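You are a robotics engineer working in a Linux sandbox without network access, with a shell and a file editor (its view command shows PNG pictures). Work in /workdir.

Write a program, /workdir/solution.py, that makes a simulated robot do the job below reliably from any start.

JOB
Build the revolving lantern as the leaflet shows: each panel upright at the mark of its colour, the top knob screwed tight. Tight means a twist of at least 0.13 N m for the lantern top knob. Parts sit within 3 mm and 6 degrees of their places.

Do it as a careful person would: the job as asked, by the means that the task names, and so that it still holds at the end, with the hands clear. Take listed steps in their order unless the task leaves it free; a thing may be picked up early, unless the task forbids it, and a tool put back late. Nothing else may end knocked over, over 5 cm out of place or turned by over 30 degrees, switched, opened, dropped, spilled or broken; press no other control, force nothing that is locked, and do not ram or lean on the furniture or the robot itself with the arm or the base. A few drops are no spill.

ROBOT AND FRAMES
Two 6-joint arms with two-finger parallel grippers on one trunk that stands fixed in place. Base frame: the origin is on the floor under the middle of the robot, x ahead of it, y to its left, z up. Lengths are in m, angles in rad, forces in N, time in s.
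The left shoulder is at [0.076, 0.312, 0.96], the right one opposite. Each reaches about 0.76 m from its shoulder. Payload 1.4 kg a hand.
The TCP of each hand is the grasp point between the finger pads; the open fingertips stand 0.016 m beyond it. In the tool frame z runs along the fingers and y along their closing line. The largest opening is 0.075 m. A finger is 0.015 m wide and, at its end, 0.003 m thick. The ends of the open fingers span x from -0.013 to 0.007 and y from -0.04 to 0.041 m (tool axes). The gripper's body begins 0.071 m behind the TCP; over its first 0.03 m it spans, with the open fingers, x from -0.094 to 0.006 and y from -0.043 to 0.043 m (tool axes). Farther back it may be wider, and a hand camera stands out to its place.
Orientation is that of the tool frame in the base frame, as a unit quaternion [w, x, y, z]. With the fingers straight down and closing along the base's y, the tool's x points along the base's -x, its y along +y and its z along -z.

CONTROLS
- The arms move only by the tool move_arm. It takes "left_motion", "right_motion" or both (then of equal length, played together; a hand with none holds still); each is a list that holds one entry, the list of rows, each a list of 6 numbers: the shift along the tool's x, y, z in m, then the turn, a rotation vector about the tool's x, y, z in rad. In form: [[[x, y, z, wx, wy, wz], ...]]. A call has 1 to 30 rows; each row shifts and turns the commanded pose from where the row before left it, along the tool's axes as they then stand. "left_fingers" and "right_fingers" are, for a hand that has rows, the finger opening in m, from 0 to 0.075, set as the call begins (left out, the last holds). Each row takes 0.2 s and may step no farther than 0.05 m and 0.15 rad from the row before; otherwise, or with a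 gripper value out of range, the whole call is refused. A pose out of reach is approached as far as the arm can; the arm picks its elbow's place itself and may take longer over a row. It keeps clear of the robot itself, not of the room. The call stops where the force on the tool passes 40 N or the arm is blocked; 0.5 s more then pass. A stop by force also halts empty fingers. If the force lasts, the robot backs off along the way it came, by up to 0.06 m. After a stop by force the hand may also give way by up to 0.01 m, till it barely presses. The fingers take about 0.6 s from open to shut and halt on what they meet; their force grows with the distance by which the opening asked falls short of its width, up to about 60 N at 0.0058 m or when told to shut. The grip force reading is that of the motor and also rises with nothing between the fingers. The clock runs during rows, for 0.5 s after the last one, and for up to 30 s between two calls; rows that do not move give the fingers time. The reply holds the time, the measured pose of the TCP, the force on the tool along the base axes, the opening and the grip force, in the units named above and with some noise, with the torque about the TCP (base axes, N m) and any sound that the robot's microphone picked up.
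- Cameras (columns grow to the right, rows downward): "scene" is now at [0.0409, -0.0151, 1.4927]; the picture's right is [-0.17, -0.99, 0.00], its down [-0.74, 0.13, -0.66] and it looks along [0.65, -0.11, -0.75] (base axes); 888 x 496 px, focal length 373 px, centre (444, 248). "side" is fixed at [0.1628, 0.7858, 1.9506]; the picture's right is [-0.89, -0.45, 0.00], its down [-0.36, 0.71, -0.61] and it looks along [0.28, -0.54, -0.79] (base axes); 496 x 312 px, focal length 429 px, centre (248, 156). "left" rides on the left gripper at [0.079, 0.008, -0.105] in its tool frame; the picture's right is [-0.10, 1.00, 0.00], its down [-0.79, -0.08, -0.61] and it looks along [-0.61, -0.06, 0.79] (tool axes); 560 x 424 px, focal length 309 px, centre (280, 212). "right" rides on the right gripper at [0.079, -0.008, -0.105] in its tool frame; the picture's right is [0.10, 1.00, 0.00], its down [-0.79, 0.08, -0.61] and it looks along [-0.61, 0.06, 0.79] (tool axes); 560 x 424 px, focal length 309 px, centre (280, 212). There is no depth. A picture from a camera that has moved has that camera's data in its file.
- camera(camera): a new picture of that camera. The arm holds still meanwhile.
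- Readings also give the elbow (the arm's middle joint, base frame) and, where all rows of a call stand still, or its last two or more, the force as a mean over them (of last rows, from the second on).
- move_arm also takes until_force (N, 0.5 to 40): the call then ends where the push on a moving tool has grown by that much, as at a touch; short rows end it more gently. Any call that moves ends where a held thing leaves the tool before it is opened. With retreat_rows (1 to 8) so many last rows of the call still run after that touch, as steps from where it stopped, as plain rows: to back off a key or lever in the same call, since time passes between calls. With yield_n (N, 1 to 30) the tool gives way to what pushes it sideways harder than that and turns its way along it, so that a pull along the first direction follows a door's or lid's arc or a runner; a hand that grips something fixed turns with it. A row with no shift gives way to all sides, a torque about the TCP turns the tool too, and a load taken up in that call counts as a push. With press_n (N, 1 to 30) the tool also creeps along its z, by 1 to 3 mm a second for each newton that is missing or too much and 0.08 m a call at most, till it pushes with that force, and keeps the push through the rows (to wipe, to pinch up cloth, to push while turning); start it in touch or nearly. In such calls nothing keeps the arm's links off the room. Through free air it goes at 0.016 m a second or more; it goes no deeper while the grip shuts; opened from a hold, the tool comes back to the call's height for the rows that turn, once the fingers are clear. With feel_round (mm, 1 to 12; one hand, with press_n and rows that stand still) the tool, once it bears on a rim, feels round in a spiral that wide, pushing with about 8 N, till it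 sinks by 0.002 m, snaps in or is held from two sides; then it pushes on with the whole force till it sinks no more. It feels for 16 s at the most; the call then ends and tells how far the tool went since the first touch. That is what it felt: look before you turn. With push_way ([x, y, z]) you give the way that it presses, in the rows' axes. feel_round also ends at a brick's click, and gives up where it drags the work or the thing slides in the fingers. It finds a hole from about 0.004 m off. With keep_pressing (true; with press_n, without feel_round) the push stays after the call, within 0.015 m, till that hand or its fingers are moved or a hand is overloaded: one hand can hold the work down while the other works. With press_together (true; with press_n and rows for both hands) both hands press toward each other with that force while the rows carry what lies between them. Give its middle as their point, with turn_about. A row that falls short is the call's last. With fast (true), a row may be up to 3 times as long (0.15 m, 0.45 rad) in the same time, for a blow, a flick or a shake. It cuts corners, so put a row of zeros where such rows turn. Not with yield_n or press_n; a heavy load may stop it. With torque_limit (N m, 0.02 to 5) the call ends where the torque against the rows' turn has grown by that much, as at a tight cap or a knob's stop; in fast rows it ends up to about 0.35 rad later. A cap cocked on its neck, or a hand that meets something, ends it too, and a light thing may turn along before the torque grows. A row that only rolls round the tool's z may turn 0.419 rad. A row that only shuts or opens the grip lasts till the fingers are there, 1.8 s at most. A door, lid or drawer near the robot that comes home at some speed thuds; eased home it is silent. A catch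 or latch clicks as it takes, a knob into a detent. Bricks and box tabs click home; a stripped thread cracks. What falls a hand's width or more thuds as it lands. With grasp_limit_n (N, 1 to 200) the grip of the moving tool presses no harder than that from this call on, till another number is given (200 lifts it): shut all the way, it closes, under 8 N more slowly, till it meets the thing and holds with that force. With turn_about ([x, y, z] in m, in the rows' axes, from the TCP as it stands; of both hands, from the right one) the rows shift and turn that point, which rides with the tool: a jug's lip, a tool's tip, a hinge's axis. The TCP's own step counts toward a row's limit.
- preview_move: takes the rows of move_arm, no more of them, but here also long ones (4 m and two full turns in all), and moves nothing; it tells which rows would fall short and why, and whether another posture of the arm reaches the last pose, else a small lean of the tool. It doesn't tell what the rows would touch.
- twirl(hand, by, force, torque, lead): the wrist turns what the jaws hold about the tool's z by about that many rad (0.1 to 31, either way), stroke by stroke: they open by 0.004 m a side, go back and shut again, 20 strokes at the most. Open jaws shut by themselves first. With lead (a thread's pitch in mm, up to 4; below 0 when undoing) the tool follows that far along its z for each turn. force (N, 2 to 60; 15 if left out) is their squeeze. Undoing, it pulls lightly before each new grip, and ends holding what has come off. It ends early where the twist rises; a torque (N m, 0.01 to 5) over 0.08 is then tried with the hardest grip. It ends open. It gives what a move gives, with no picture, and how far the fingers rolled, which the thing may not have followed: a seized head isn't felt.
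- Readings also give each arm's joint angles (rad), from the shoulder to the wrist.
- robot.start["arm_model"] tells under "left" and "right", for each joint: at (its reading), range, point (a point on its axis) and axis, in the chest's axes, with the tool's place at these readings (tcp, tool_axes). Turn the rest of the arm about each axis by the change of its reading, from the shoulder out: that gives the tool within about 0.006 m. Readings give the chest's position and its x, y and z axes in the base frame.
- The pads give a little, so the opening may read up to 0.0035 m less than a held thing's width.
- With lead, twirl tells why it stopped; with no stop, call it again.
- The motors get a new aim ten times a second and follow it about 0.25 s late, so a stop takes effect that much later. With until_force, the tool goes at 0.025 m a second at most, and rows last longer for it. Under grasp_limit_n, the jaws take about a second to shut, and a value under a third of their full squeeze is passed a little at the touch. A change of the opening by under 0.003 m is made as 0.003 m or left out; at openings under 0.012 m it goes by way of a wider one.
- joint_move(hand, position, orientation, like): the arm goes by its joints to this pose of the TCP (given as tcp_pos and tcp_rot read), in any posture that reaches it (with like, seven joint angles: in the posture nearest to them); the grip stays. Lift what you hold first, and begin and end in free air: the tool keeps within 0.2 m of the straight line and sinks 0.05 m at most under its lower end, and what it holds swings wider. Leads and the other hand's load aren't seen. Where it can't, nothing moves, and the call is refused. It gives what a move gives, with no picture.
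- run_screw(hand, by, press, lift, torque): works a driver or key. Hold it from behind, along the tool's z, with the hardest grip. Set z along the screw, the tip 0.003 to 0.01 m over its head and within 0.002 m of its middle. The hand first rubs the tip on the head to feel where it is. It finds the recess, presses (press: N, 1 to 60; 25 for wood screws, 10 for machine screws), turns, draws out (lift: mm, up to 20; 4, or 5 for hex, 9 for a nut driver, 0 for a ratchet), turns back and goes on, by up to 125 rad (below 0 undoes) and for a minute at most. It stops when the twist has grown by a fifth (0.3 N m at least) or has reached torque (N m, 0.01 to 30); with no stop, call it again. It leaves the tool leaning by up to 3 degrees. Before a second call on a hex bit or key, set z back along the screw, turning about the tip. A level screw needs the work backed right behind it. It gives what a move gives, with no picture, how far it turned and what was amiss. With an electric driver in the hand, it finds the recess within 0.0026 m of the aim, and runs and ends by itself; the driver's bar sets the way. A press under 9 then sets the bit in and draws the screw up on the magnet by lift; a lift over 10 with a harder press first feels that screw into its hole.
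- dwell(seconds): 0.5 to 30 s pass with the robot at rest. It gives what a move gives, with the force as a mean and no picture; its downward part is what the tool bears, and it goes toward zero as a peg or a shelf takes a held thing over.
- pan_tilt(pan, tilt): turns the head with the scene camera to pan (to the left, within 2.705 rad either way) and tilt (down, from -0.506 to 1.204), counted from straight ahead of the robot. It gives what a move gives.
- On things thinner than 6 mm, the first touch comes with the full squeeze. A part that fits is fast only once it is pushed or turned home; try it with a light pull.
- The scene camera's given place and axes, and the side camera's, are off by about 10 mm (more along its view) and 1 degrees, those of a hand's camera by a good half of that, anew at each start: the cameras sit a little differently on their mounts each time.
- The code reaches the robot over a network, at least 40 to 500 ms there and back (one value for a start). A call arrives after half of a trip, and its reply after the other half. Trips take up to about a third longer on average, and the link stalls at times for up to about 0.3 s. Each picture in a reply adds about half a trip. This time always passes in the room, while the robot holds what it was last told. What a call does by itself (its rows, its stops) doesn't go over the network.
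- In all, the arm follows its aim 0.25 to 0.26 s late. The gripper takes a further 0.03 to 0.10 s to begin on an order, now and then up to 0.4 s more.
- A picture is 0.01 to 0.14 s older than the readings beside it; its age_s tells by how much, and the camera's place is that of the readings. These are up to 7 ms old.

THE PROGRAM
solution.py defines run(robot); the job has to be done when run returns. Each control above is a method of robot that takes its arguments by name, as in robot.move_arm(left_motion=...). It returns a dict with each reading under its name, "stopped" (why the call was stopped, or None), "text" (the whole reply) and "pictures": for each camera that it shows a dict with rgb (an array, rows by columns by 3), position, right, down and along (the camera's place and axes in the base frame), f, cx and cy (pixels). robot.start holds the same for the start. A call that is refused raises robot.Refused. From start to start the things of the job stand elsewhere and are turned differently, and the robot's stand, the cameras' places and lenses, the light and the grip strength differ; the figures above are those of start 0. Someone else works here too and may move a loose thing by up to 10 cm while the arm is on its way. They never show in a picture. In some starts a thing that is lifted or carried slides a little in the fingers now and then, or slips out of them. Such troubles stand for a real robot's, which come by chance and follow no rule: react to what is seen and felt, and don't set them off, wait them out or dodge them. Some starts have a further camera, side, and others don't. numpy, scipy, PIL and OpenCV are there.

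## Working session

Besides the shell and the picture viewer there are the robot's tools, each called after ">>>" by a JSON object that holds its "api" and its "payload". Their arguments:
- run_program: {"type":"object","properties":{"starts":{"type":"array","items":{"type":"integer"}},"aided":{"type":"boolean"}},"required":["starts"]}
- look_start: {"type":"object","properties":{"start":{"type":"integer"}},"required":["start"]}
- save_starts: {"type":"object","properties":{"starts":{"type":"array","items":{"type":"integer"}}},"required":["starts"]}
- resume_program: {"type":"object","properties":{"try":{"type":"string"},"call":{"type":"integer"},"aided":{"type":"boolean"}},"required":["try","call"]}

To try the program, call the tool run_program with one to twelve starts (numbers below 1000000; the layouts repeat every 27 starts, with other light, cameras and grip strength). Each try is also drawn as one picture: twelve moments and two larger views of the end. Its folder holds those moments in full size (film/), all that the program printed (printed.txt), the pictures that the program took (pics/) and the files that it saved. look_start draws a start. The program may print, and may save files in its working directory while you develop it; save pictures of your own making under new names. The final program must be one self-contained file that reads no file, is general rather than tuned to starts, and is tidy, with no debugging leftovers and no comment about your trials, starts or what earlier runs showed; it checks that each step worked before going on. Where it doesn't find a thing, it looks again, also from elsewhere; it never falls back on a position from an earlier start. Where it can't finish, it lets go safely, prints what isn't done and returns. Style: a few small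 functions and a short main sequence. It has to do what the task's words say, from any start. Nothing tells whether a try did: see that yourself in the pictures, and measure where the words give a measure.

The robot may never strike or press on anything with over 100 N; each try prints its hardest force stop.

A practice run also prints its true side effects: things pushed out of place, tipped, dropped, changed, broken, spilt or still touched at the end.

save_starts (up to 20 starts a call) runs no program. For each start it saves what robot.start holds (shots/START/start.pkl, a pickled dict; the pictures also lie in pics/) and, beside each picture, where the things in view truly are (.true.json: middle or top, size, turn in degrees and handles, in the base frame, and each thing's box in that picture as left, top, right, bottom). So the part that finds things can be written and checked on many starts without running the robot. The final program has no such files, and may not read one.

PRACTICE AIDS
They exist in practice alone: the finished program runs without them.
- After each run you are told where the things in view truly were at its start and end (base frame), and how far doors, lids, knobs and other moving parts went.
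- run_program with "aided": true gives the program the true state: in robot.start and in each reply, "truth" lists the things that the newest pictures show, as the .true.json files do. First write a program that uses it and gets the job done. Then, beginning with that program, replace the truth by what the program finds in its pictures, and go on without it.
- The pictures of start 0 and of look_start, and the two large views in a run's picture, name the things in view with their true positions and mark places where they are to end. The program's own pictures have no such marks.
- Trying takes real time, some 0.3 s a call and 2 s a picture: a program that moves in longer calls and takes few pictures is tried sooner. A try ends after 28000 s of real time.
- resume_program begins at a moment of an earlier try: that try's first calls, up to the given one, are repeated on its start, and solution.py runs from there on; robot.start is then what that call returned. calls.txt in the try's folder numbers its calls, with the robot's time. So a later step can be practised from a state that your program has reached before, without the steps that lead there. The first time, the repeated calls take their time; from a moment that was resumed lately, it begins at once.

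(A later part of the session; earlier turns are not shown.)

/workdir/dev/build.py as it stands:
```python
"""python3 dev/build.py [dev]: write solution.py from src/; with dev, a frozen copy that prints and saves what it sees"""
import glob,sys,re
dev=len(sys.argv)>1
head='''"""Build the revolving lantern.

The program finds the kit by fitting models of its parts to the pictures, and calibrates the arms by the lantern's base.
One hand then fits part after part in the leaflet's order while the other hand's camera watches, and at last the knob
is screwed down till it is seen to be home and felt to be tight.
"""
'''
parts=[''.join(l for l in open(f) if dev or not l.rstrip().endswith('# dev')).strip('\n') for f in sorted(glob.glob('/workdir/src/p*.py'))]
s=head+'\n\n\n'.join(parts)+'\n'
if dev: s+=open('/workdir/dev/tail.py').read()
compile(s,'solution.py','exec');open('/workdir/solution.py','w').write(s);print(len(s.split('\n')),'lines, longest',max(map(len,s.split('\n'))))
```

```bash
cd /workdir && python3 dev/build.py && md5sum solution.py && cat src/p1_geometry.py src/p2_shapes.py src/p3_parts.py
```

```text
2136 lines, longest 125
aba06d1a7c5619a8b6fdeea16a2b3fbf  solution.py
import itertools
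from collections import namedtuple

import cv2
import numpy as np
from scipy.optimize import least_squares
from scipy.sparse.csgraph import dijkstra
from scipy.spatial import ConvexHull, cKDTree
from scipy.spatial.transform import Rotation

MM = 0.001
DEG = np.pi / 180
UP = np.array([0.0, 0.0, 1.0])
TABLE = 0.74
SIDE = {"left": 1, "right": -1}


class Trouble(Exception):
    """A step did not work out."""


class Stopped(Trouble):
    """An arm did not get to the end of its move."""


class Lost(Trouble):
    """A part is not where it should be, and has to be looked for."""

    def __init__(self, part, what):
        super().__init__(f"the {part.name} {what}")
        self.part = part


# ---------------------------------------------------------------- frames

def turn(vector):
    return Rotation.from_rotvec(np.reshape(vector, (-1, 3))).as_matrix().reshape(np.shape(vector) + (3,))


def rx(a):
    return turn(np.multiply.outer(a, [1, 0, 0]))


def ry(a):
    return turn(np.multiply.outer(a, [0, 1, 0]))


def rz(a):
    return turn(np.multiply.outer(a, UP))


def frame(R=np.eye(3), p=(0, 0, 0)):
    """A 4 x 4 pose, or a stack of them."""
    T = np.zeros(np.broadcast_shapes(np.shape(R)[:-2], np.shape(p)[:-1]) + (4, 4))
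    T[..., :3, :3], T[..., :3, 3], T[..., 3, 3] = R, p, 1
    return T


def inverse(T):
    return np.linalg.inv(T)


def apply(T, points):
    points = np.asarray(points)
    return points @ T[..., :3, :3].swapaxes(-1, -2) + (T[..., None, :3, 3] if points.ndim > 1 else T[..., :3, 3])


def shifted(T, by):
    return frame(T[..., :3, :3], T[..., :3, 3] + by)


def nudge(d):
    """The frame that a shift and a rotation vector lead to."""
    return frame(turn(d[..., 3:]), d[..., :3])


def gap(A, B):
    """The shift and the rotation vector from frame A to frame B, in A's axes."""
    D = inverse(A) @ B
    shift, turns = D[..., :3, 3], Rotation.from_matrix(D[..., :3, :3].reshape(-1, 3, 3))
    return np.concatenate([shift, turns.as_rotvec().reshape(shift.shape)], -1)


def norm(v):
    return np.linalg.norm(v, axis=-1)


def unit(v):
    return v / (norm(v)[..., None] + 1e-12)


def heading(v):
    return np.arctan2(v[..., 1], v[..., 0])


def wrap(a, period=2 * np.pi):
    return (a + period / 2) % period - period / 2


def lean(T):
    """How far the frame's z axis is from upright."""
    return np.arccos(np.clip(T[..., 2, 2], -1, 1))


def upright(T):
    """The frame turned the shortest way so that its z axis points up."""
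    return frame(turn(unit(np.cross(T[:3, 2], UP)) * lean(T)) @ T[:3, :3], T[:3, 3])


def first(item):
    return item[0]


def degrees(*span):
    return np.arange(*span) * DEG


# ---------------------------------------------------------------- shapes

MATERIALS = ["table", "red", "wood", "block", "brass", "white", "yellow", "green", "blue", "grey", "other"]
M = {name: i for i, name in enumerate(MATERIALS)}


def box(material, *levels, at=(0, 0)):
    """A convex stack of rectangles: levels are (z, half width, half depth) in mm."""
    return material, np.array([(at[0] + i * a, at[1] + j * b, z)
                               for z, a, b in levels for i in (-1, 1) for j in (-1, 1)]) * MM


def lathe(material, *levels, at=(0, 0), sides=24):
    """A convex stack of circles: levels are (z, radius) in mm."""
    angles = np.arange(sides) * 2 * np.pi / sides
    return material, np.array([(at[0] + 1.005 * r * np.cos(a), at[1] + 1.005 * r * np.sin(a), z)
                               for z, r in levels for a in angles]) * MM


def patch(material, z, a, b, at=(0, 0)):
    """A flat mark or the mouth of a hole."""
    return box(material, (z, a, b), (z + 0.04, a, b), at=at)


def disc(z, r, at=(0, 0)):
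    """The mouth of a round hole."""
    return lathe("other", (z, r), (z + 0.04, r), at=at)


def quarter(solid, k):
    return solid[0], solid[1] @ rz(k * np.pi / 2).T


def edge_points(hull, spacing):
    """Along each edge: points, the edge's way, its faces' normals, a flat mark's normal, the spacing, the sharpness."""
    flat = hull.max_bound - hull.min_bound < 0.5 * MM
    for i, neighbours in enumerate(hull.neighbors):
        for corner, j in enumerate(neighbours):
            m, n = hull.equations[i, :3], hull.equations[j, :3]
            a, b = hull.points[np.delete(hull.simplices[i], corner)]
            length = norm(b - a)
            if i < j and m @ n < 0.9999 and length > 0.3 * MM:
                count = max(1, round(length / spacing))
                for t in (np.arange(count) + 0.5) / count:
                    yield np.r_[a + t * (b - a), (b - a) / length, m, n, flat, length / count, m @ n < 0.7]


def skin_points(hulls, spacing):
    """Points all over the hulls' faces, their corners first."""
    points = [hull.points[hull.vertices] for hull in hulls]
    for a, b, c in np.vstack([hull.points[hull.simplices] for hull in hulls]):
        steps = np.linspace(0, 1, int(2 * max(norm(b - a), norm(c - a), norm(c - b)) / spacing) + 2)
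        points.append(np.array([a + u * (b - a) + v * (c - a) for u in steps for v in steps if u + v < 1.001]))
    return thinned(np.vstack(points), spacing)


class Shape:
    """Convex solids, with points on their edges for fitting and on their faces for keeping clear."""

    def __init__(self, solids, spacing=2.5 * MM, skin=5 * MM):
        hulls = [ConvexHull(points) for _, points in solids]
        faces = [np.unique(h.equations.round(7), axis=0) for h in hulls]
        most = max(map(len, faces))
        self.solids = solids
        self.planes = np.array([np.vstack([f] + [f[:1]] * (most - len(f))) for f in faces])
        self.material = np.array([M[name] for name, _ in solids])
        self.centres = np.array([(h.min_bound + h.max_bound) / 2 for h in hulls])
        self.radii = np.array([norm(h.points - c).max() for h, c in zip(hulls, self.centres)])
        self.corners = np.vstack([points for _, points in solids])
        self.middle = (self.corners.min(0) + self.corners.max(0)) / 2
        self.skin = skin_points(hulls, skin)
        rows = np.array([row for hull in hulls for row in edge_points(hull, spacing)])
        self.points, self.tangents, self.sides = rows[:, :3], rows[:, 3:6], rows[:, 6:12].reshape(-1, 2, 3)
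        self.flat, self.length = rows[:, 12:15], rows[:, 15]
        self.sharp = (rows[:, 16] > 0) & ~self.flat.any(1)

    def cast(self, origin, rays):
        """How far each unit ray goes till it meets the shape, and the material there."""
        to = self.centres - origin
        along = rays @ to.T
        i, k = np.nonzero((to ** 2).sum(1) - along ** 2 < self.radii ** 2)
        depth = np.full(along.shape, np.inf)
        rate = np.einsum("npk,nk->np", self.planes[k, :, :3], rays[i]) + 1e-12
        t = -(self.planes @ np.r_[origin, 1])[k] / rate
        enter, leave = np.where(rate < 0, t, -np.inf).max(1), np.where(rate > 0, t, np.inf).min(1)
        depth[i, k] = np.where((enter < leave) & (enter > 0), enter, np.inf)
        return depth.min(1), self.material[depth.argmin(1)]


class Body:
    """A shape at a place. It moves with its parent, if it has one."""

    def __init__(self, name, shape, local=np.eye(4), parent=None):
        self.name, self.shape, self.local, self.parent, self.children = name, shape, local, None, []
        self.attach(parent)
        self.local = local

    @property
    def pose(self):
        return self.parent.pose @ self.local if self.parent else self.local

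    @pose.setter
    def pose(self, T):
        self.local = inverse(self.parent.pose) @ T if self.parent else T

    @property
    def middle(self):
        return apply(self.pose, self.shape.middle)

    def attach(self, parent):
        T = self.pose
        if self.parent:
            self.parent.children.remove(self)
        if parent:
            parent.children.append(self)
        self.parent, self.pose = parent, T

    def family(self):
        return [self] + [body for child in self.children for body in child.family()]

    def cast(self, origin, rays):
        T = self.pose
        return self.shape.cast((origin - T[:3, 3]) @ T[:3, :3], rays @ T[:3, :3])


def cast(bodies, origin, rays):
    """Per ray: the distance to the nearest body, its material and its number (-1 for none)."""
    depth, material, owner = np.full(len(rays), np.inf), np.full(len(rays), M["other"]), np.full(len(rays), -1)
    for number, body in enumerate(bodies):
        d, m = body.cast(origin, rays)
        nearer = d < depth
        depth[nearer], material[nearer], owner[nearer] = d[nearer], m[nearer], number
    return depth, material, owner


def skin(bodies):
    return np.vstack([apply(body.pose, body.shape.skin) for body in bodies] + [np.zeros((0, 3))])


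def thinned(points, spacing):
    return points[np.unique(np.round(points / spacing), axis=0, return_index=True)[1]]


def padded(points, by):
    """Points that lie about so far round these."""
    ways = unit(np.array(list(itertools.product((-1, 0, 1), repeat=3))))
    return thinned(np.vstack(thinned(points, 0.012) + by * ways[:, None]), 0.01)


# ---------------------------------------------------------------- the kit and the arm (mm; z = 0 at a part's foot)

MARKS = {"yellow": 0, "green": 1, "blue": 2, "red": 3}


def base_shape():
    solids = [box("red", (0, 76, 76), (22, 76, 76)), disc(22, 16, (0, -26)),
              lathe("brass", (22, 2.9), (178, 2.9), (179.5, 1.8)), lathe("brass", (106.6, 6.9), (109.8, 6.9))]
    for colour, k in MARKS.items():
        flats = (patch("other", 22, 5.3, 5.3, (56, 56)), patch("white", 22, 5.9, 30.1, (68, 0)),
                 patch(colour, 22.1, 3.9, 28.1, (68, 0)))
        solids += [quarter(flat, k) for flat in flats]
    return Shape(solids, 4 * MM, 4 * MM)


def roof_shape():
    holes = (patch("other", 9, 5.6, 5.6, (56, 56)), patch("other", 9, 16, 16, (28, 28)))
    return Shape([box("red", (0, 73, 73), (9, 73, 73)), lathe("red", (9, 11.9), (24, 11.9)), disc(24, 3.6)]
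                 + [quarter(hole, k) for hole in holes for k in range(4)], 4 * MM)


def post_shape():
    rail = "wood", np.vstack([box("wood", (19, 3.1, 3.1), (129, 3.1, 3.1), at=(5.9, 5.9))[1],
                              box("wood", (15, 2.9, 2.9), (133, 2.9, 2.9), at=(6.1, 6.1))[1]])
    core = box("wood", (0, 3.3, 3.3), (2.5, 4.95, 4.95), (145.5, 4.95, 4.95), (148, 3.3, 3.3))
    return Shape([core] + [quarter(rail, k) for k in range(4)], skin=4 * MM)


def panel_shape(colour):
    faces = [box(colour, (6.3, 44.2, 0.02), (112.7, 44.2, 0.02), at=(0, side * 2.07)) for side in (-1, 1)]
    return Shape([box("wood", (0, 50.5, 2.05), (119, 50.5, 2.05))] + faces, 3 * MM)


def finger_shape(side):
    a, b, c = (6.08, 2.36, 16), (5.35, -0.1, 16), (-4.87, -0.1, 16.2)
    d, e, f = (7.0, 6.77, -12.32), (-14.6, -0.2, 5.4), (7.0, 0.3, -12.32)
    root = [(7.95, 20.69, -48), (-60.48, 2.38, -48), (7.95, 3, -48)]
    return Shape([("grey", np.array(points) * [1, side, 1] * MM) for points in ([a, b, c, d, e, f], [d, e, f] + root)],
                 1 * MM, 4 * MM)


def palm_shape(side):
    camera = box("grey", (-11, 11, 12), (11, 11, 12))[1] @ ry(38 * DEG)
    return Shape([box("grey", (-101, 50, 44), (-70, 50, 44), at=(-44, 0)),
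                  box("grey", (-70, 48, 30), (-56, 48, 30), at=(-42, 0)),
                  lathe("grey", (-200, 36), (-101, 32), at=(-44, 0), sides=8),
                  box("grey", (-121, 42, 5), (-109, 42, 5), at=(28, 6 * side)),
                  ("grey", camera + np.array([91, 9 * side, -121]) * MM)], 20 * MM, 8 * MM)


def link_shape(material, length, half_width):
    return Shape([box(material, (-40, half_width, half_width), (length + 40, half_width, half_width))], 0.1, 18 * MM)


SHAPES = {
    "base": base_shape(), "roof": roof_shape(), "post": post_shape(),
    "light": Shape([lathe("white", (0, 15), (15.8, 15)), lathe("brass", (16, 2), (21, 3.6), (30.5, 0.6))], 2 * MM, 4 * MM),
    "drum": Shape([lathe("white", (0, 40), (52, 40)), lathe("wood", (52, 7.9), (68, 7.9))], 3 * MM),
    "knob": Shape([lathe("brass", (0, 11), (2, 12.6), (15.7, 12.6), (20.5, 6.6)),
                   lathe("brass", (20.5, 6.6), (24.7, 7.7), (33, 0.8))], 1.5 * MM, 3 * MM),
    "stand": Shape([box("block", (0, 100, 40), (24, 100, 40))], 5 * MM, 6 * MM),
    "rack": Shape([box("block", (0, 65, 100), (26, 65, 100))], 5 * MM, 6 * MM),
    "leaflet": Shape([("white", np.vstack([box("white", (0, 1.5, 210))[1], box("white", (260, 1.5, 210), at=(158, 0))[1]]))],
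                     10 * MM, 10 * MM),
    **{colour: panel_shape(colour) for colour in [*MARKS, "other"]},
}
FINGERS = {side: finger_shape(side) for side in (1, -1)}
KNUCKLE = Shape([box("grey", (-70, 48, 12), (-48, 48, 12), at=(-41, 0))], 20 * MM, 8 * MM)
LINKS = [link_shape("white", 264, 40), link_shape("white", 252, 36), link_shape("grey", 70, 48)]
```

```bash
cd /workdir && cat src/p4_vision.py
```

```text
# ---------------------------------------------------------------- seeing

# Per material: mean and spread of log red/green, log blue/green and log brightness, against the table's.
TINTS = {
    "table": ([0.01, 0.0, -0.1], [0.05, 0.035, 0.3]),
    "red": ([0.92, -0.08, -0.35], [0.19, 0.05, 0.35]),
    "wood": ([0.43, -0.38, -0.35], [0.05, 0.07, 0.45]),
    "block": ([0.51, -0.19, -0.4], [0.05, 0.05, 0.3]),
    "brass": ([0.35, -0.54, -0.45], [0.12, 0.09, 0.35]),
    "white": ([0.28, -0.07, 0.2], [0.06, 0.06, 0.25]),
    "yellow": ([0.44, -0.72, -0.05], [0.06, 0.11, 0.3]),
    "green": ([-0.2, -0.31, -0.5], [0.14, 0.07, 0.35]),
    "blue": ([-0.12, 0.34, -0.4], [0.12, 0.1, 0.35]),
    "grey": ([0.25, -0.02, -0.85], [0.06, 0.045, 0.3]),
    "other": ([0.4, -0.1, -0.3], [0.6, 0.5, 1.2]),
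}
GOLDEN = [M["wood"], M["brass"], M["yellow"]]


def likeness(tint):
    """Per material, how much each pixel looks like it."""
    looks = []
    for mean, spread in TINTS.values():
        d2 = (((tint - np.float32(mean)) / np.float32(spread)) ** 2).sum(-1)
        looks.append((1 + d2 / 8) ** -5.5 / np.prod(spread))
    looks = np.array(looks, np.float32)
    looks /= looks.sum(0)
    wood, brass, yellow = looks[GOLDEN]
    looks[GOLDEN] = wood + 0.7 * brass, brass + 0.7 * (wood + yellow), yellow + 0.7 * brass
    return looks


def sample(image, pixels):
    """The image's values at these places; the middle of its first pixel is (0.5, 0.5)."""
    xy = (pixels.reshape(len(pixels), -1, 2) - 0.5).astype(np.float32)
    values = cv2.remap(image, xy, None, cv2.INTER_LINEAR, borderMode=cv2.BORDER_REPLICATE)
    return values.reshape(pixels.shape[:-1] + image.shape[2:])


def camera_pose(picture):
    axes = np.array([picture["right"], picture["down"], picture["along"]]).T
    return frame(Rotation.from_matrix(axes).as_matrix(), picture["position"])


def filled(hulls, size):
    """A square mask of the convex hulls of these sets of pixels, and its centre of area."""
    mask = np.zeros((size, size), np.uint8)
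    for pixels in hulls:
        cv2.fillConvexPoly(mask, cv2.convexHull((16 * pixels).round().astype(np.int32)), 1, shift=4)
    return mask, np.argwhere(mask.T).mean(0)


class View:
    """A picture, the place of its camera and how much each pixel looks like each material."""

    def __init__(self, picture, pose, earlier_tint=None):
        self.image, self.pose = picture["rgb"].astype(np.float32), pose
        self.f, self.centre = picture["f"], np.array([picture["cx"], picture["cy"]])
        self.size = np.array(self.image.shape[1::-1])
        logs = np.log(cv2.GaussianBlur(self.image, (0, 0), 0.6) + 10)
        tint = np.dstack([logs[..., 0] - logs[..., 1], logs[..., 2] - logs[..., 1], logs.mean(2)])
        self.table_tint = self.find_table_tint(tint, earlier_tint)
        self.looks = likeness(tint - self.table_tint)

    def find_table_tint(self, tint, earlier):
        pixels = np.mgrid[4:self.size[0]:8, 4:self.size[1]:8].reshape(2, -1).T
        spots = self.on_level(pixels, TABLE)
        values = tint[pixels[:, 1], pixels[:, 0]][(np.abs(spots[:, :2] - [0.55, 0]) < [0.3, 0.55]).all(1)]
        teal = values[(values[:, 0] < -0.08) & (np.abs(values[:, 1]) < 0.22) & (values[:, 2] > 4)]
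        if len(teal) < 100 and earlier is not None:
            return earlier
        return np.median(teal, axis=0) if len(teal) else np.array([-0.26, 0, 4.95])

    @property
    def eye(self):
        return self.pose[:3, 3]

    def project(self, points):
        local = (points - self.eye) @ self.pose[:3, :3]
        return local[..., :2] / np.maximum(local[..., 2:], 0.01) * self.f + self.centre

    def rays(self, pixels):
        return unit(np.c_[(pixels - self.centre) / self.f, np.ones(len(pixels))]) @ self.pose[:3, :3].T

    def on_level(self, pixels, height):
        rays = self.rays(pixels)
        return self.eye + rays * ((height - self.eye[2]) / np.minimum(rays[:, 2:], -1e-3))

    def inside(self, pixels, border=3):
        return ((pixels > border) & (pixels < self.size - border)).all(-1)

    def unexplained(self, bodies):
        """The looks, with what these bodies account for made to look like the table."""
        looks = self.looks.copy()
        for body in bodies:
            for material, points in body.shape.solids:
                points = apply(body.pose, points)
                if ((points - self.eye) @ self.pose[:3, 2]).min() > 0.02:
                    outline = cv2.convexHull(self.project(points).round().astype(np.int32))
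                    for m in {M[material], *GOLDEN, M["white" if body.name in MARKS else material]}:
                        cv2.fillConvexPoly(looks[m], outline, 0)
                        cv2.polylines(looks[m], [outline], True, 0, 3)
        looks[M["table"]] = np.minimum(looks[M["table"]] + (self.looks - looks).sum(0), 1)
        return looks

    def read(self, looks, points, materials):
        """How much the places of these points look like their materials; nothing outside the picture."""
        pixels = self.project(points)
        x, y = np.moveaxis(np.clip(pixels, 0, self.size - 1).astype(int), -1, 0)
        return looks[materials, y, x] * self.inside(pixels, 0)

    def stencil(self, bodies, others=(), across=16):
        """A grid of points over the bodies as they would show: points, materials, which are on them and which beside."""
        pixels = np.clip(self.project(np.vstack([apply(b.pose, b.shape.corners) for b in bodies])),
                         -self.size, 2 * self.size)
        low, high = pixels.min(0), pixels.max(0)
        step = max(np.sqrt(np.prod(high - low)) / across, 1)
        grid = np.mgrid[low[0] - 1.5 * step:high[0] + 2 * step:step, low[1] - 1.5 * step:high[1] + 2 * step:step]
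        rays = self.rays(grid.reshape(2, -1).T)
        depth, material, owner = cast([*bodies, *others], self.eye, rays)
        on = (owner >= 0) & (owner < len(bodies))
        beside = cv2.dilate(on.reshape(grid.shape[1:]).astype(np.uint8), np.ones((3, 3))).ravel().astype(bool) & ~on
        depth[beside] = np.median(depth[on]) if on.any() else 1
        keep = on | beside
        return self.eye + rays[keep] * depth[keep, None], material[keep], on[keep], beside[keep]

    def agreement(self, bodies, others, materials=MATERIALS[:-1]):
        """How much the picture looks like the bodies where it should show these materials, and at how many points."""
        points, material, on, _ = self.stencil(bodies, others, across=60)
        use = on & np.isin(material, [M[name] for name in materials]) & self.inside(self.project(points))
        return self.read(self.looks, points[use], material[use]).sum() / max(use.sum(), 1), use.sum()

    def overlaps(self, body, turns):
        """Per turn of the body, how well its outline covers the patch that stands out from the table there, 0 to 1."""
        step = norm(body.shape.corners - body.shape.middle).max() * self.f / norm(body.middle - self.eye) / 32
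        grid = self.project(body.middle) + np.mgrid[-48:48, -48:48].T * step
        own, table = (sample(self.looks[material], grid) for material in (body.shape.material[0], M["table"]))
        seen = cv2.dilate(np.uint8(own > 0.5), cv2.getStructuringElement(cv2.MORPH_ELLIPSE, (11, 11))) & (table < 0.05)
        patches = cv2.connectedComponents(seen)[1]
        seen, scores = seen & (patches == patches[48, 48]), np.zeros(len(turns))
        for n, R in enumerate(turns if seen.any() else []):
            hulls = [(self.project(body.middle + (points - body.shape.middle) @ R.T) - grid[0, 0]) / step
                     for _, points in body.shape.solids]
            mask, centre = filled(hulls, 96)
            scale = np.clip(np.sqrt(seen.sum() / mask.sum()), 0.95, 1.1)
            mask, _ = filled([(pixels - centre) * scale + np.argwhere(seen.T).mean(0) for pixels in hulls], 96)
            scores[n] = (mask & seen).sum() / (mask | seen).sum()
        return scores


class Outline:
    """The points of the bodies' edges that a view should show, and the materials on their two sides."""

    def __init__(self, view, bodies, others, creases=False):
        rows = []
        for number, body in enumerate(bodies):
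            shape, T = body.shape, body.pose
            sights = unit(apply(inverse(T), view.eye) - shape.points)
            facing = np.einsum("nsk,nk->ns", shape.sides, sights) > 0
            use = (facing[:, 0] != facing[:, 1]) | facing.all(1) & shape.sharp & creases
            use &= ~shape.flat.any(1) | (np.abs((shape.flat * sights).sum(1)) > 0.2)
            ways = shape.tangents[use] * shape.length[use, None]
            rows.append(np.c_[apply(T, shape.points[use]), ways @ T[:3, :3].T, np.full(use.sum(), number)])
        rows = np.vstack(rows)
        rows = rows[view.inside(view.project(rows[:, :3])) & ((rows[:, :3] - view.eye) @ view.pose[:3, 2] > 0.02)]
        points, pixels = rows[:, :3], view.project(rows[:, :3])
        along = view.project(points + rows[:, 3:6]) - pixels
        normals = unit(along)[:, ::-1] * [1, -1]
        rays = view.rays(np.vstack([pixels, pixels - 1.2 * normals, pixels + 1.2 * normals]))
        depth, material, owner = (a.reshape(3, -1) for a in cast(bodies + others, view.eye, rays))
        distance = norm(points - view.eye)
        own = (owner[1:] >= 0) & (owner[1:] < len(bodies))
        clear = (depth[0] > distance - 1 * MM) & (own | (depth[1:] > distance - 1 * MM)).all(0)
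        keep = clear & own.any(0) & (creases | (material[1] != material[2]))
        self.view, self.points, self.pixels, self.normals = view, points[keep], pixels[keep], normals[keep]
        self.bodies, self.number = bodies, rows[keep, 6].astype(int)
        self.material, self.own = material[1:, keep], own[:, keep] & (material[1:, keep] != M["other"])
        self.weight = np.minimum(norm(along[keep]) / 4, 1) * np.where(self.material[0] == self.material[1], 0.3, 1)

    def measure(self, reach):
        """Score each place across each edge point: is an edge there, with the right materials beside it?"""
        steps = np.arange(-reach - 2, reach + 2.1, 0.5)
        lines = self.pixels[:, None] + self.normals[:, None] * steps[:, None]
        tangents = self.normals[:, None, ::-1] * [1, -1]
        colours = sum(sample(self.view.image, lines + t * tangents) for t in (-1.2, 0, 1.2)) / 3
        change = norm(colours[:, 5:-3] - colours[:, 3:-5])
        step = np.zeros(change.shape)
        for side in (0, 1):
            for material in np.unique(self.material[side, self.own[side]]):
                rows = self.own[side] & (self.material[side] == material)
                look = sample(self.view.looks[material], lines[rows])
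                near = np.maximum(*((look[:, :-8], look[:, 2:-6]), (look[:, 8:], look[:, 6:-2]))[side])
                far = (look[:, 8:], look[:, :-8])[side]
                behind = self.material[1 - side, rows, None]
                contrast = np.where(behind == material, far, 1 - np.where(behind == M["other"], 0.6, 0.85) * far)
                step[rows] += near * contrast / self.own[:, rows].sum(0)[:, None]
        peak = np.pad((change[:, 1:-1] >= change[:, :-2]) & (change[:, 1:-1] > change[:, 2:]), ((0, 0), (1, 1)))
        before, after = np.roll(change, 1, 1), np.roll(change, -1, 1)
        self.offsets = steps[4:-4] + peak * 0.25 * (after - before) / (2 * change - before - after + 1e-6)
        self.scores = peak * step * change / (change + 12)

    def motion(self, play):
        """How far each point moves across its edge, in pixels, as the play's things shift and turn."""
        local = apply(inverse(self.view.pose), self.points)
        slope = np.c_[self.normals, -(self.normals * local[:, :2]).sum(1) / local[:, 2]] * self.view.f / local[:, 2:]
        slope = slope @ self.view.pose[:3, :3].T @ play.pivot[:3, :3]
        moved = np.array([(body in play.bodies()) - (self.view in play.things) for body in self.bodies])
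        return np.c_[slope, np.cross(apply(inverse(play.pivot), self.points), slope)] * moved[self.number, None]


class Play(namedtuple("Play", "things pivot spread")):
    """How far some bodies or views may be off together, along and about the pivot frame's axes (mm, degrees)."""

    def bodies(self):
        return [body for thing in self.things if isinstance(thing, Body) for body in thing.family()]


class Match(namedtuple("Match", "found shown information")):
    """Per body, how much of its edges a fit has found and how much should show; and how well the plays are known."""

    def share(self, *bodies):
        return sum(self.found[body] for body in bodies) / (self.count(*bodies) + 1)

    def count(self, *bodies):
        return sum(self.shown[body] for body in bodies)


def fit(views, plays, world, reaches=(12, 5, 2.5, 2), fixed=()):
    """Move things within their plays till their edges, and those of the fixed bodies, lie on the views' edges."""
    bodies = list(dict.fromkeys([*fixed, *(body for play in plays for body in play.bodies())]))
    others = [body for body in world if body not in bodies]
    prior = np.diag(np.ravel([play.spread * np.repeat([MM, DEG], 3) for play in plays]) ** -2)
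    so_far, found, shown, information = np.zeros(len(prior)), [0] * len(bodies), [0] * len(bodies), 0 * prior
    for reach in reaches:
        outlines = [o for o in (Outline(v, bodies, others, creases=reach <= 2) for v in views) if len(o.points)]
        if not outlines:
            break
        for outline in outlines:
            outline.measure(reach)
        J = np.vstack([np.hstack([outline.motion(play) for play in plays]) for outline in outlines])
        offsets, scores, weight, number = (np.concatenate([getattr(outline, name) for outline in outlines])
                                           for name in ("offsets", "scores", "weight", "number"))
        d = np.zeros(len(prior))
        for width in np.geomspace(reach * 0.6, max(reach * 0.12, 0.5), 8):
            vote = scores ** 2 * np.exp(-0.5 * ((offsets - (J @ d)[:, None]) / width) ** 2)
            w = weight * vote.sum(1) / (vote.sum(1) + 0.05) / max(width, 0.7) ** 2
            aim = (vote * offsets).sum(1) / (vote.sum(1) + 1e-9)
            information = J.T @ (J * w[:, None])
            d = np.linalg.solve(information + prior, J.T @ (w * aim) - prior @ so_far)
        hit = ((scores > 0.15) & (np.abs(offsets - (J @ d)[:, None]) < 1)).any(1)
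        found, shown = np.bincount(number, weight * hit, len(bodies)), np.bincount(number, weight, len(bodies))
        so_far += d
        for play, step in zip(plays, d.reshape(-1, 6)):
            for thing in play.things:
                thing.pose = play.pivot @ nudge(step) @ inverse(play.pivot) @ thing.pose
    return Match(dict(zip(bodies, found)), dict(zip(bodies, shown)), information)


def on_table(body, spread=(15, 15, 1.5, 0.5, 0.5, 15)):
    return Play([body], frame(p=body.middle), spread)


def resting(shape, R, spot, level=TABLE):
    """The pose of a shape that lies so turned on a level, with its middle over the spot."""
    return frame(R, np.r_[spot[:2] - (R @ shape.middle)[:2], level - (shape.corners @ R[2]).min()])


def level_at(spots, blocks):
    """How high a thing rests with its middle over these spots: on one of the blocks, or on the table."""
    level = np.full(np.shape(spots)[:-1], TABLE)
    for block in blocks:
        size = block.shape.solids[0][1].max(0)
        level[(np.abs((spots[..., :2] - block.pose[:2, 3]) @ block.pose[:2, :2]) < size[:2]).all(-1)] = TABLE + size[2]
    return level


def likely_poses(view, body, looks, turns, area, blocks):
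    """Where, between the area's two corners, the picture looks like the body at rest: scores and poses, best first."""
    size = np.sort(np.ptp(body.shape.corners, axis=0))[1]
    main, found = body.shape.material[0], []
    step = np.clip(size / 10, 2.5 * MM, 10 * MM)
    spots = np.mgrid[area[0, 0]:area[1, 0]:step, area[0, 1]:area[1, 1]:step].reshape(2, -1).T
    spots = np.c_[spots, level_at(spots, blocks)]
    blur = max(view.f * size / norm(spots.mean(0) - view.eye) / 6, 0.5)
    seen = cv2.GaussianBlur(looks[list(set(body.shape.material) - {M["other"]})].sum(0), (0, 0), blur)
    spots = spots[view.read(seen[None], spots + min(size / 2, 12 * MM) * UP, 0) > 0.15]
    tiles = np.c_[np.round(spots[:, :2] / (0.2 * (view.eye[2] - TABLE))), spots[:, 2]]
    for tile in np.unique(tiles, axis=0):
        near = spots[(tiles == tile).all(1)]
        for R in turns:
            body.pose = resting(body.shape, R, near.mean(0), tile[2])
            points, material, on, beside = view.stencil(body.family())
            solid = on & (material != M["other"])
            points = points + (near - near.mean(0))[:, None]
            within, around = (mask / max(mask.sum(), 1) for mask in (solid, beside))
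            scores = view.read(looks, points, np.where(solid, material, main)) @ (within - 0.5 * around)
            scores *= 0.3 + 0.7 * view.read(looks, points, M["table"]) @ around
            found.append((scores.max(), resting(body.shape, R, near[scores.argmax()], tile[2])))
    return sorted(found, key=first, reverse=True)


def search(view, body, world, turns, area, blocks=()):
    """Put the body where the view shows it best, and tell how well it fits there, from 0 to 1."""
    before, tried, best = body.pose, [], (0, body.pose)
    looks = view.unexplained([other for other in world if other not in body.family()])
    for score, pose in likely_poses(view, body, looks, turns, area, blocks):
        if score < 0.1 or len(tried) == 4:
            break
        if all(norm(pose[:3, 3] - other[:3, 3]) > 0.015 or norm(gap(pose, other)[3:]) > 20 * DEG for other in tried):
            tried.append(pose)
            body.pose = pose
            share = fit([view], [on_table(body)], world).share(*body.family())
            best = max(best, (np.sqrt(share * score), body.pose), key=first)
    body.pose = best[1] if best[0] else before
    return best[0]
```

```bash
cd /workdir && cat src/p5_arm.py
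```

```text
# ---------------------------------------------------------------- an arm

# Joints: swing, shoulder, elbow, wrist pitch, wrist swing, roll.
LOWEST = np.array([-2.2, -1.2, 0.42, -1.535, -1.535, -2.059])
HIGHEST = np.array([2.2, 2.05, 2.7, 1.535, 1.535, 2.059])
MOST_TRIM = np.repeat([0.015, 0.03], 3)
WAYS_OUT = np.vstack([np.outer([0.04, 0.1, 0.17], UP), rz(degrees(0, 360, 60)) @ (0.05, 0, 0.05)])
FOREARM, CRANK = np.hypot(0.245, 0.06), np.arctan2(0.06, 0.245)


def chain(root, q):
    """The frames of the upper arm, the forearm, the wrist and the tool at these joint angles."""
    swing, shoulder, elbow, pitch, side, roll = np.moveaxis(q, -1, 0)
    upper = frame(rz(swing), root) @ frame(ry(shoulder), (0.02, 0, 0))
    fore = upper @ frame(ry(elbow - CRANK), (0, 0, 0.264))
    wrist = fore @ frame(ry(pitch + CRANK), (0, 0, FOREARM))
    return upper, fore, wrist, wrist @ frame(rx(-side) @ rz(roll), (0, 0, 0.074)) @ frame(p=(0.044, 0, 0.1663))


def joints(root, T):
    """The joint angles for these poses of the tool. Out of reach, the elbow is straight."""
    centre = apply(T, np.array([-0.044, 0, -0.1663])) - root
    swing = heading(centre)
    R = rz(-swing) @ T[..., :3, :3]
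    pitch = np.arctan2(R[..., 0, 2], R[..., 2, 2]) % (2 * np.pi)
    out, high = norm(centre[..., :2]) - 0.02 - 0.074 * np.sin(pitch), centre[..., 2] - 0.074 * np.cos(pitch)
    bend = np.arccos(np.clip((out ** 2 + high ** 2 - 0.264 ** 2 - FOREARM ** 2) / (2 * 0.264 * FOREARM), -1, 1))
    shoulder = np.arctan2(out, high) - np.arctan2(FOREARM * np.sin(bend), 0.264 + FOREARM * np.cos(bend))
    return np.stack([swing, shoulder, bend + CRANK, pitch - shoulder - bend - CRANK,
                     np.arcsin(np.clip(R[..., 1, 2], -1, 1)), np.arctan2(R[..., 1, 0], R[..., 1, 1])], -1)


def rows_through(start, poses, step):
    """The rows that lead the commanded pose from start through the poses in straight lines."""
    rows = []
    for pose in poses:
        d = gap(start, pose)
        count = int(max(norm(d[:3]) / step, norm(d[3:]) / min(4 * step, 0.14))) + 1
        rows += [[*map(float, turn(-d[3:] * i / count) @ d[:3] / count), *map(float, d[3:] / count)]
                 for i in range(count)]
        start = pose
    return rows


class Arm:
    """One arm. Its poses are true ones: the readings are put right by the joints' offsets and the root's true place."""

    def __init__(self, robot, name):
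        self.robot, self.name = robot, name
        self.root = self.read_root = np.array([0.06, 0.3 * SIDE[name], 0.96])
        self.offsets, self.trim = np.zeros(6), np.zeros(6)
        self.parking = np.array([SIDE[name], -0.15, 1.75, 1.42, 0, 0])
        self.hand = Body("hand", palm_shape(SIDE[name]))
        self.fingers = [Body("finger", FINGERS[side], parent=self.hand) for side in (1, -1)]
        self.knuckles = [Body("knuckle", KNUCKLE, parent=self.hand) for _ in (1, -1)]
        self.links = [Body("link", shape) for shape in LINKS]
        self.held, self.held_width, self.setbacks, self.random = None, 0, 0, np.random.default_rng(0)
        self.note(robot.start)
        self.aim = self.reading
        self.mount = inverse(self.reading) @ camera_pose(robot.start["pictures"][name])

    @property
    def pose(self):
        return self.hand.pose

    def bodies(self):
        return self.hand.family() + self.links

    def note(self, reply):
        """Take in the readings of a reply."""
        swing, shoulder, _, elbow, pitch, side, roll = reply[f"{self.name}_joint angles"]
        s = SIDE[self.name]
        T = chain(self.root, np.array([-s * swing, shoulder, elbow, pitch, s * (side - np.pi / 2), -s * roll]))[-1]
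        self.width, self.twist = reply[f"{self.name}_gripper_width"], reply[f"{self.name}_ft_torque"][2]
        self.stand_at(frame(T[:3, :3], reply[f"{self.name}_tcp_pos"]))

    def stand_at(self, reading):
        self.reading, self.q = reading, joints(self.read_root, reading) + self.offsets
        for body, T in zip(self.links + [self.hand], chain(self.root, self.q)):
            body.pose = T
        self.spread_fingers(self.width)

    def reading_at(self, T):
        """What the arm reads when the tool is truly at these poses."""
        return chain(self.read_root, joints(self.root, T) - self.offsets)[-1]

    def spread_fingers(self, width):
        for finger, knuckle, side in zip(self.fingers, self.knuckles, (1, -1)):
            finger.local = frame(p=(0, side * width / 2, 0))
            knuckle.local = frame(p=(0, side * (width / 2 + 0.012), 0))

    def joint_leeway(self, q):
        """How far the joints are from their limits at these angles; below zero is out of reach."""
        return np.minimum(q - self.offsets - LOWEST, HIGHEST - q + self.offsets).min(-1)

    def leeway(self, T):
        return self.joint_leeway(joints(self.root, T))

    def clearance(self, q, obstacles, limit, slack=0.0, loaded=True):
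        """How near the arm, with its load or without, comes to the obstacles, the table and the trunk, per row of angles.

        The fingers count as so much farther off as slack tells.
        """
        frames, nearest = chain(self.root, q), np.full(len(q), limit)
        riders = self.hand.family() if loaded else [self.hand, *self.fingers, *self.knuckles]
        riders = [(body, frames[-1] @ inverse(self.pose) @ body.pose) for body in riders]
        for body, T in riders + list(zip(self.links[1:], frames[1:])):
            corners, shape, bonus = apply(T, body.shape.corners), body.shape, slack * (body in self.fingers)
            trunk = np.maximum(corners[..., 0] - 0.14, corners[..., 2] - 0.9)
            nearest = np.minimum(nearest, np.minimum(corners[..., 2] - TABLE, trunk).min(1) + bonus)
            reach = norm(shape.corners - shape.middle).max() + limit
            near = np.isfinite(obstacles.query(apply(T, shape.middle), distance_upper_bound=reach)[0]) & (nearest > 0)
            if near.any():
                distance = obstacles.query(apply(T[near], shape.skin), distance_upper_bound=limit)[0].min(1)
                nearest[near] = np.minimum(nearest[near], distance + bonus)
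        return nearest

    def skin_at(self, T):
        """Points on the arm and what it holds, if the tool were at this pose."""
        now = self.reading
        self.stand_at(self.reading_at(T))
        points = skin(self.bodies())
        self.stand_at(now)
        return points

    def between(self, a, b, step):
        """Joint angles from a to b, so close that no part of the hand goes much over step from one to the next."""
        ends = chain(self.root, np.array([a, b]))[-1]
        d = gap(*ends)
        return np.linspace(a, b, int(max(norm(d[:3]), 0.2 * norm(d[3:]), 0.15 * np.abs(b - a).max()) / step) + 2)

    def route(self, goal, obstacles, margin):
        """A short chain of joint angles from here to the goal pose that keeps clear of the obstacles, or None."""
        ends, random = np.array([self.q, joints(self.root, goal)]), self.random
        room = self.clearance(ends, obstacles, margin)
        spread = random.uniform(0.05, 0.5, (300, 1)) * [0.6, 1, 1, 1, 0.5, 0.7]
        nodes = ends[0] + random.uniform(-0.3, 1.3, (300, 1)).clip(0, 1) * (ends[1] - ends[0])
        nodes += spread * (random.normal(size=(300, 6)) - [0, 0.8, 0, 0, 0, 0])
        nodes = np.vstack([*(joints(self.root, shifted(T, WAYS_OUT)) for T in (self.pose, goal)), nodes])
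        nodes = nodes[self.joint_leeway(nodes) > 0.07]

        def free(a, b):
            q = self.between(a, b, 0.012)
            places = chain(self.root, np.vstack([ends, q]))[-1][:, :3, 3]
            allowed = (room - 0.2 * np.abs(room) + 0.15 * norm(places[2:, None] - places[:2])).min(1)
            return (self.clearance(q, obstacles, margin) >= np.minimum(allowed, margin * 0.99)).all()

        if free(*ends):
            return list(ends)
        nodes = np.vstack([ends, nodes[self.clearance(nodes, obstacles, margin) >= margin][:90]])
        cost, checked = norm((nodes[:, None] - nodes) * [4, 4, 3, 2, 2, 1]) + 0.3, set()
        for _ in range(400):
            length, before = dijkstra(cost, indices=1, return_predecessors=True)
            if not np.isfinite(length[0]):
                break
            path = [0]
            while path[-1] != 1:
                path.append(before[path[-1]])
            for i, j in zip(path, path[1:]):
                if (i, j) not in checked and not free(nodes[i], nodes[j]):
                    cost[i, j] = cost[j, i] = 0
                    break
                checked.add((i, j))
            else:
                return list(nodes[path])
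        return None

    def follow(self, poses, step=0.03, fingers=None, rest=0, **options):
        """Lead the tool through the poses. Raises Trouble if it is stopped or loses what it holds."""
        aims = self.reading_at(np.array(poses))
        aims = frame(turn(self.trim[3:]) @ aims[:, :3, :3], aims[:, :3, 3] + self.trim[:3])
        rows = rows_through(self.aim, aims, step) + [[0.0] * 6] * rest
        if fingers is not None:
            options[f"{self.name}_fingers"] = float(np.clip(fingers, 0, 0.075))
        for start in range(0, len(rows), 30):
            reply = self.robot.move_arm(**{f"{self.name}_motion": [rows[start:start + 30]]}, **options)
            self.note(reply)
            lost = self.held and (self.width < self.held_width / 2 or "left the tool" in reply["text"])
            if lost or reply["stopped"] or "short" in reply["text"]:
                print([line for line in reply["text"].split("\n") if "short" in line or "stop" in line])  # dev
                self.aim, self.trim = self.reading, np.zeros(6)
                if lost:
                    raise Lost(self.give(), "has slipped out of the fingers")
                raise Stopped(f"the {self.name} arm stopped: {reply['stopped'] or 'out of reach'}")
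        self.aim = aims[-1]

    def paced(self, a, b, obstacles):
        """Joint angles from a to b, a row apart: the closer the nearer things are, since at speed the arm strays."""
        q = self.between(a, b, 0.01)
        rows = np.cumsum(0.01 / np.clip(self.clearance(q, obstacles, 0.045) - 0.005, 0.012, 0.04))
        shares = np.interp(np.linspace(rows[0], rows[-1], int(rows[-1]) + 2), rows, np.linspace(0, 1, len(q)))
        return a + np.outer(shares, b - a)

    def pass_through(self, route, obstacles, **options):
        """Follow a chain of joint angles, pausing at its corners, at first as much higher as the arm sags."""
        q = np.vstack([self.paced(a, b, obstacles) for a, b in zip(route, route[1:])])[1:]
        sag = np.linspace(np.clip(self.aim[2, 3] - self.reading[2, 3], 0, 0.025), 0, len(q) + 1)[1:]
        self.trim = np.zeros(6)
        self.follow(shifted(chain(self.root, q)[-1], np.outer(sag, UP)), 0.045, **options)

    def line(self, T, step=0.015, **options):
        """Go to the pose in a straight line."""
        self.follow([T], step, **options)

    def rise(self, by):
        """Go straight up or down by so much, making up for what the arm sags."""
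        T = shifted(self.pose, by * UP)
        for _ in range(3):
            self.line(T, 0.008)
            miss = T[:3, 3] - self.pose[:3, 3]
            if miss[2] * np.sign(by) < 3 * MM:
                return
            self.trim[:3] += 0.8 * miss

    def settle(self, T, within=1 * MM, way=-UP, tries=4):
        """Ease up to the pose along this way, and again, making up for what the soft joints lag, till it is near."""
        for n in range(tries):
            self.follow([shifted(T, -0.009 * way), T], 0.004)
            lever = self.held.pose[:3, 3] - self.pose[:3, 3] if self.held else np.zeros(3)
            miss = np.r_[T[:3, 3] - self.pose[:3, 3], self.pose[:3, :3] @ gap(self.pose, T)[3:]]
            tip = miss[:3] + np.cross(miss[3:], lever)
            near = norm(tip * [1, 1, 0.6]) < within
            self.trim = np.clip(self.trim + miss * (0.3 if near else 0.9 / (1 + 0.5 * n)), -MOST_TRIM, MOST_TRIM)
            if near:
                return

    def set_fingers(self, width, force=200):
        reply = self.robot.move_arm(**{f"{self.name}_motion": [[[0.0] * 6]],
                                       f"{self.name}_fingers": float(np.clip(width, 0, 0.075))}, grasp_limit_n=force)
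        self.note(reply)

    def take(self, part):
        part.attach(self.hand)
        self.held, self.held_width, self.setbacks = part, self.width, 0

    def give(self, parent=None):
        """Note that what was held is held no more."""
        part, self.held = self.held, None
        if part:
            part.attach(parent)
        return part
```

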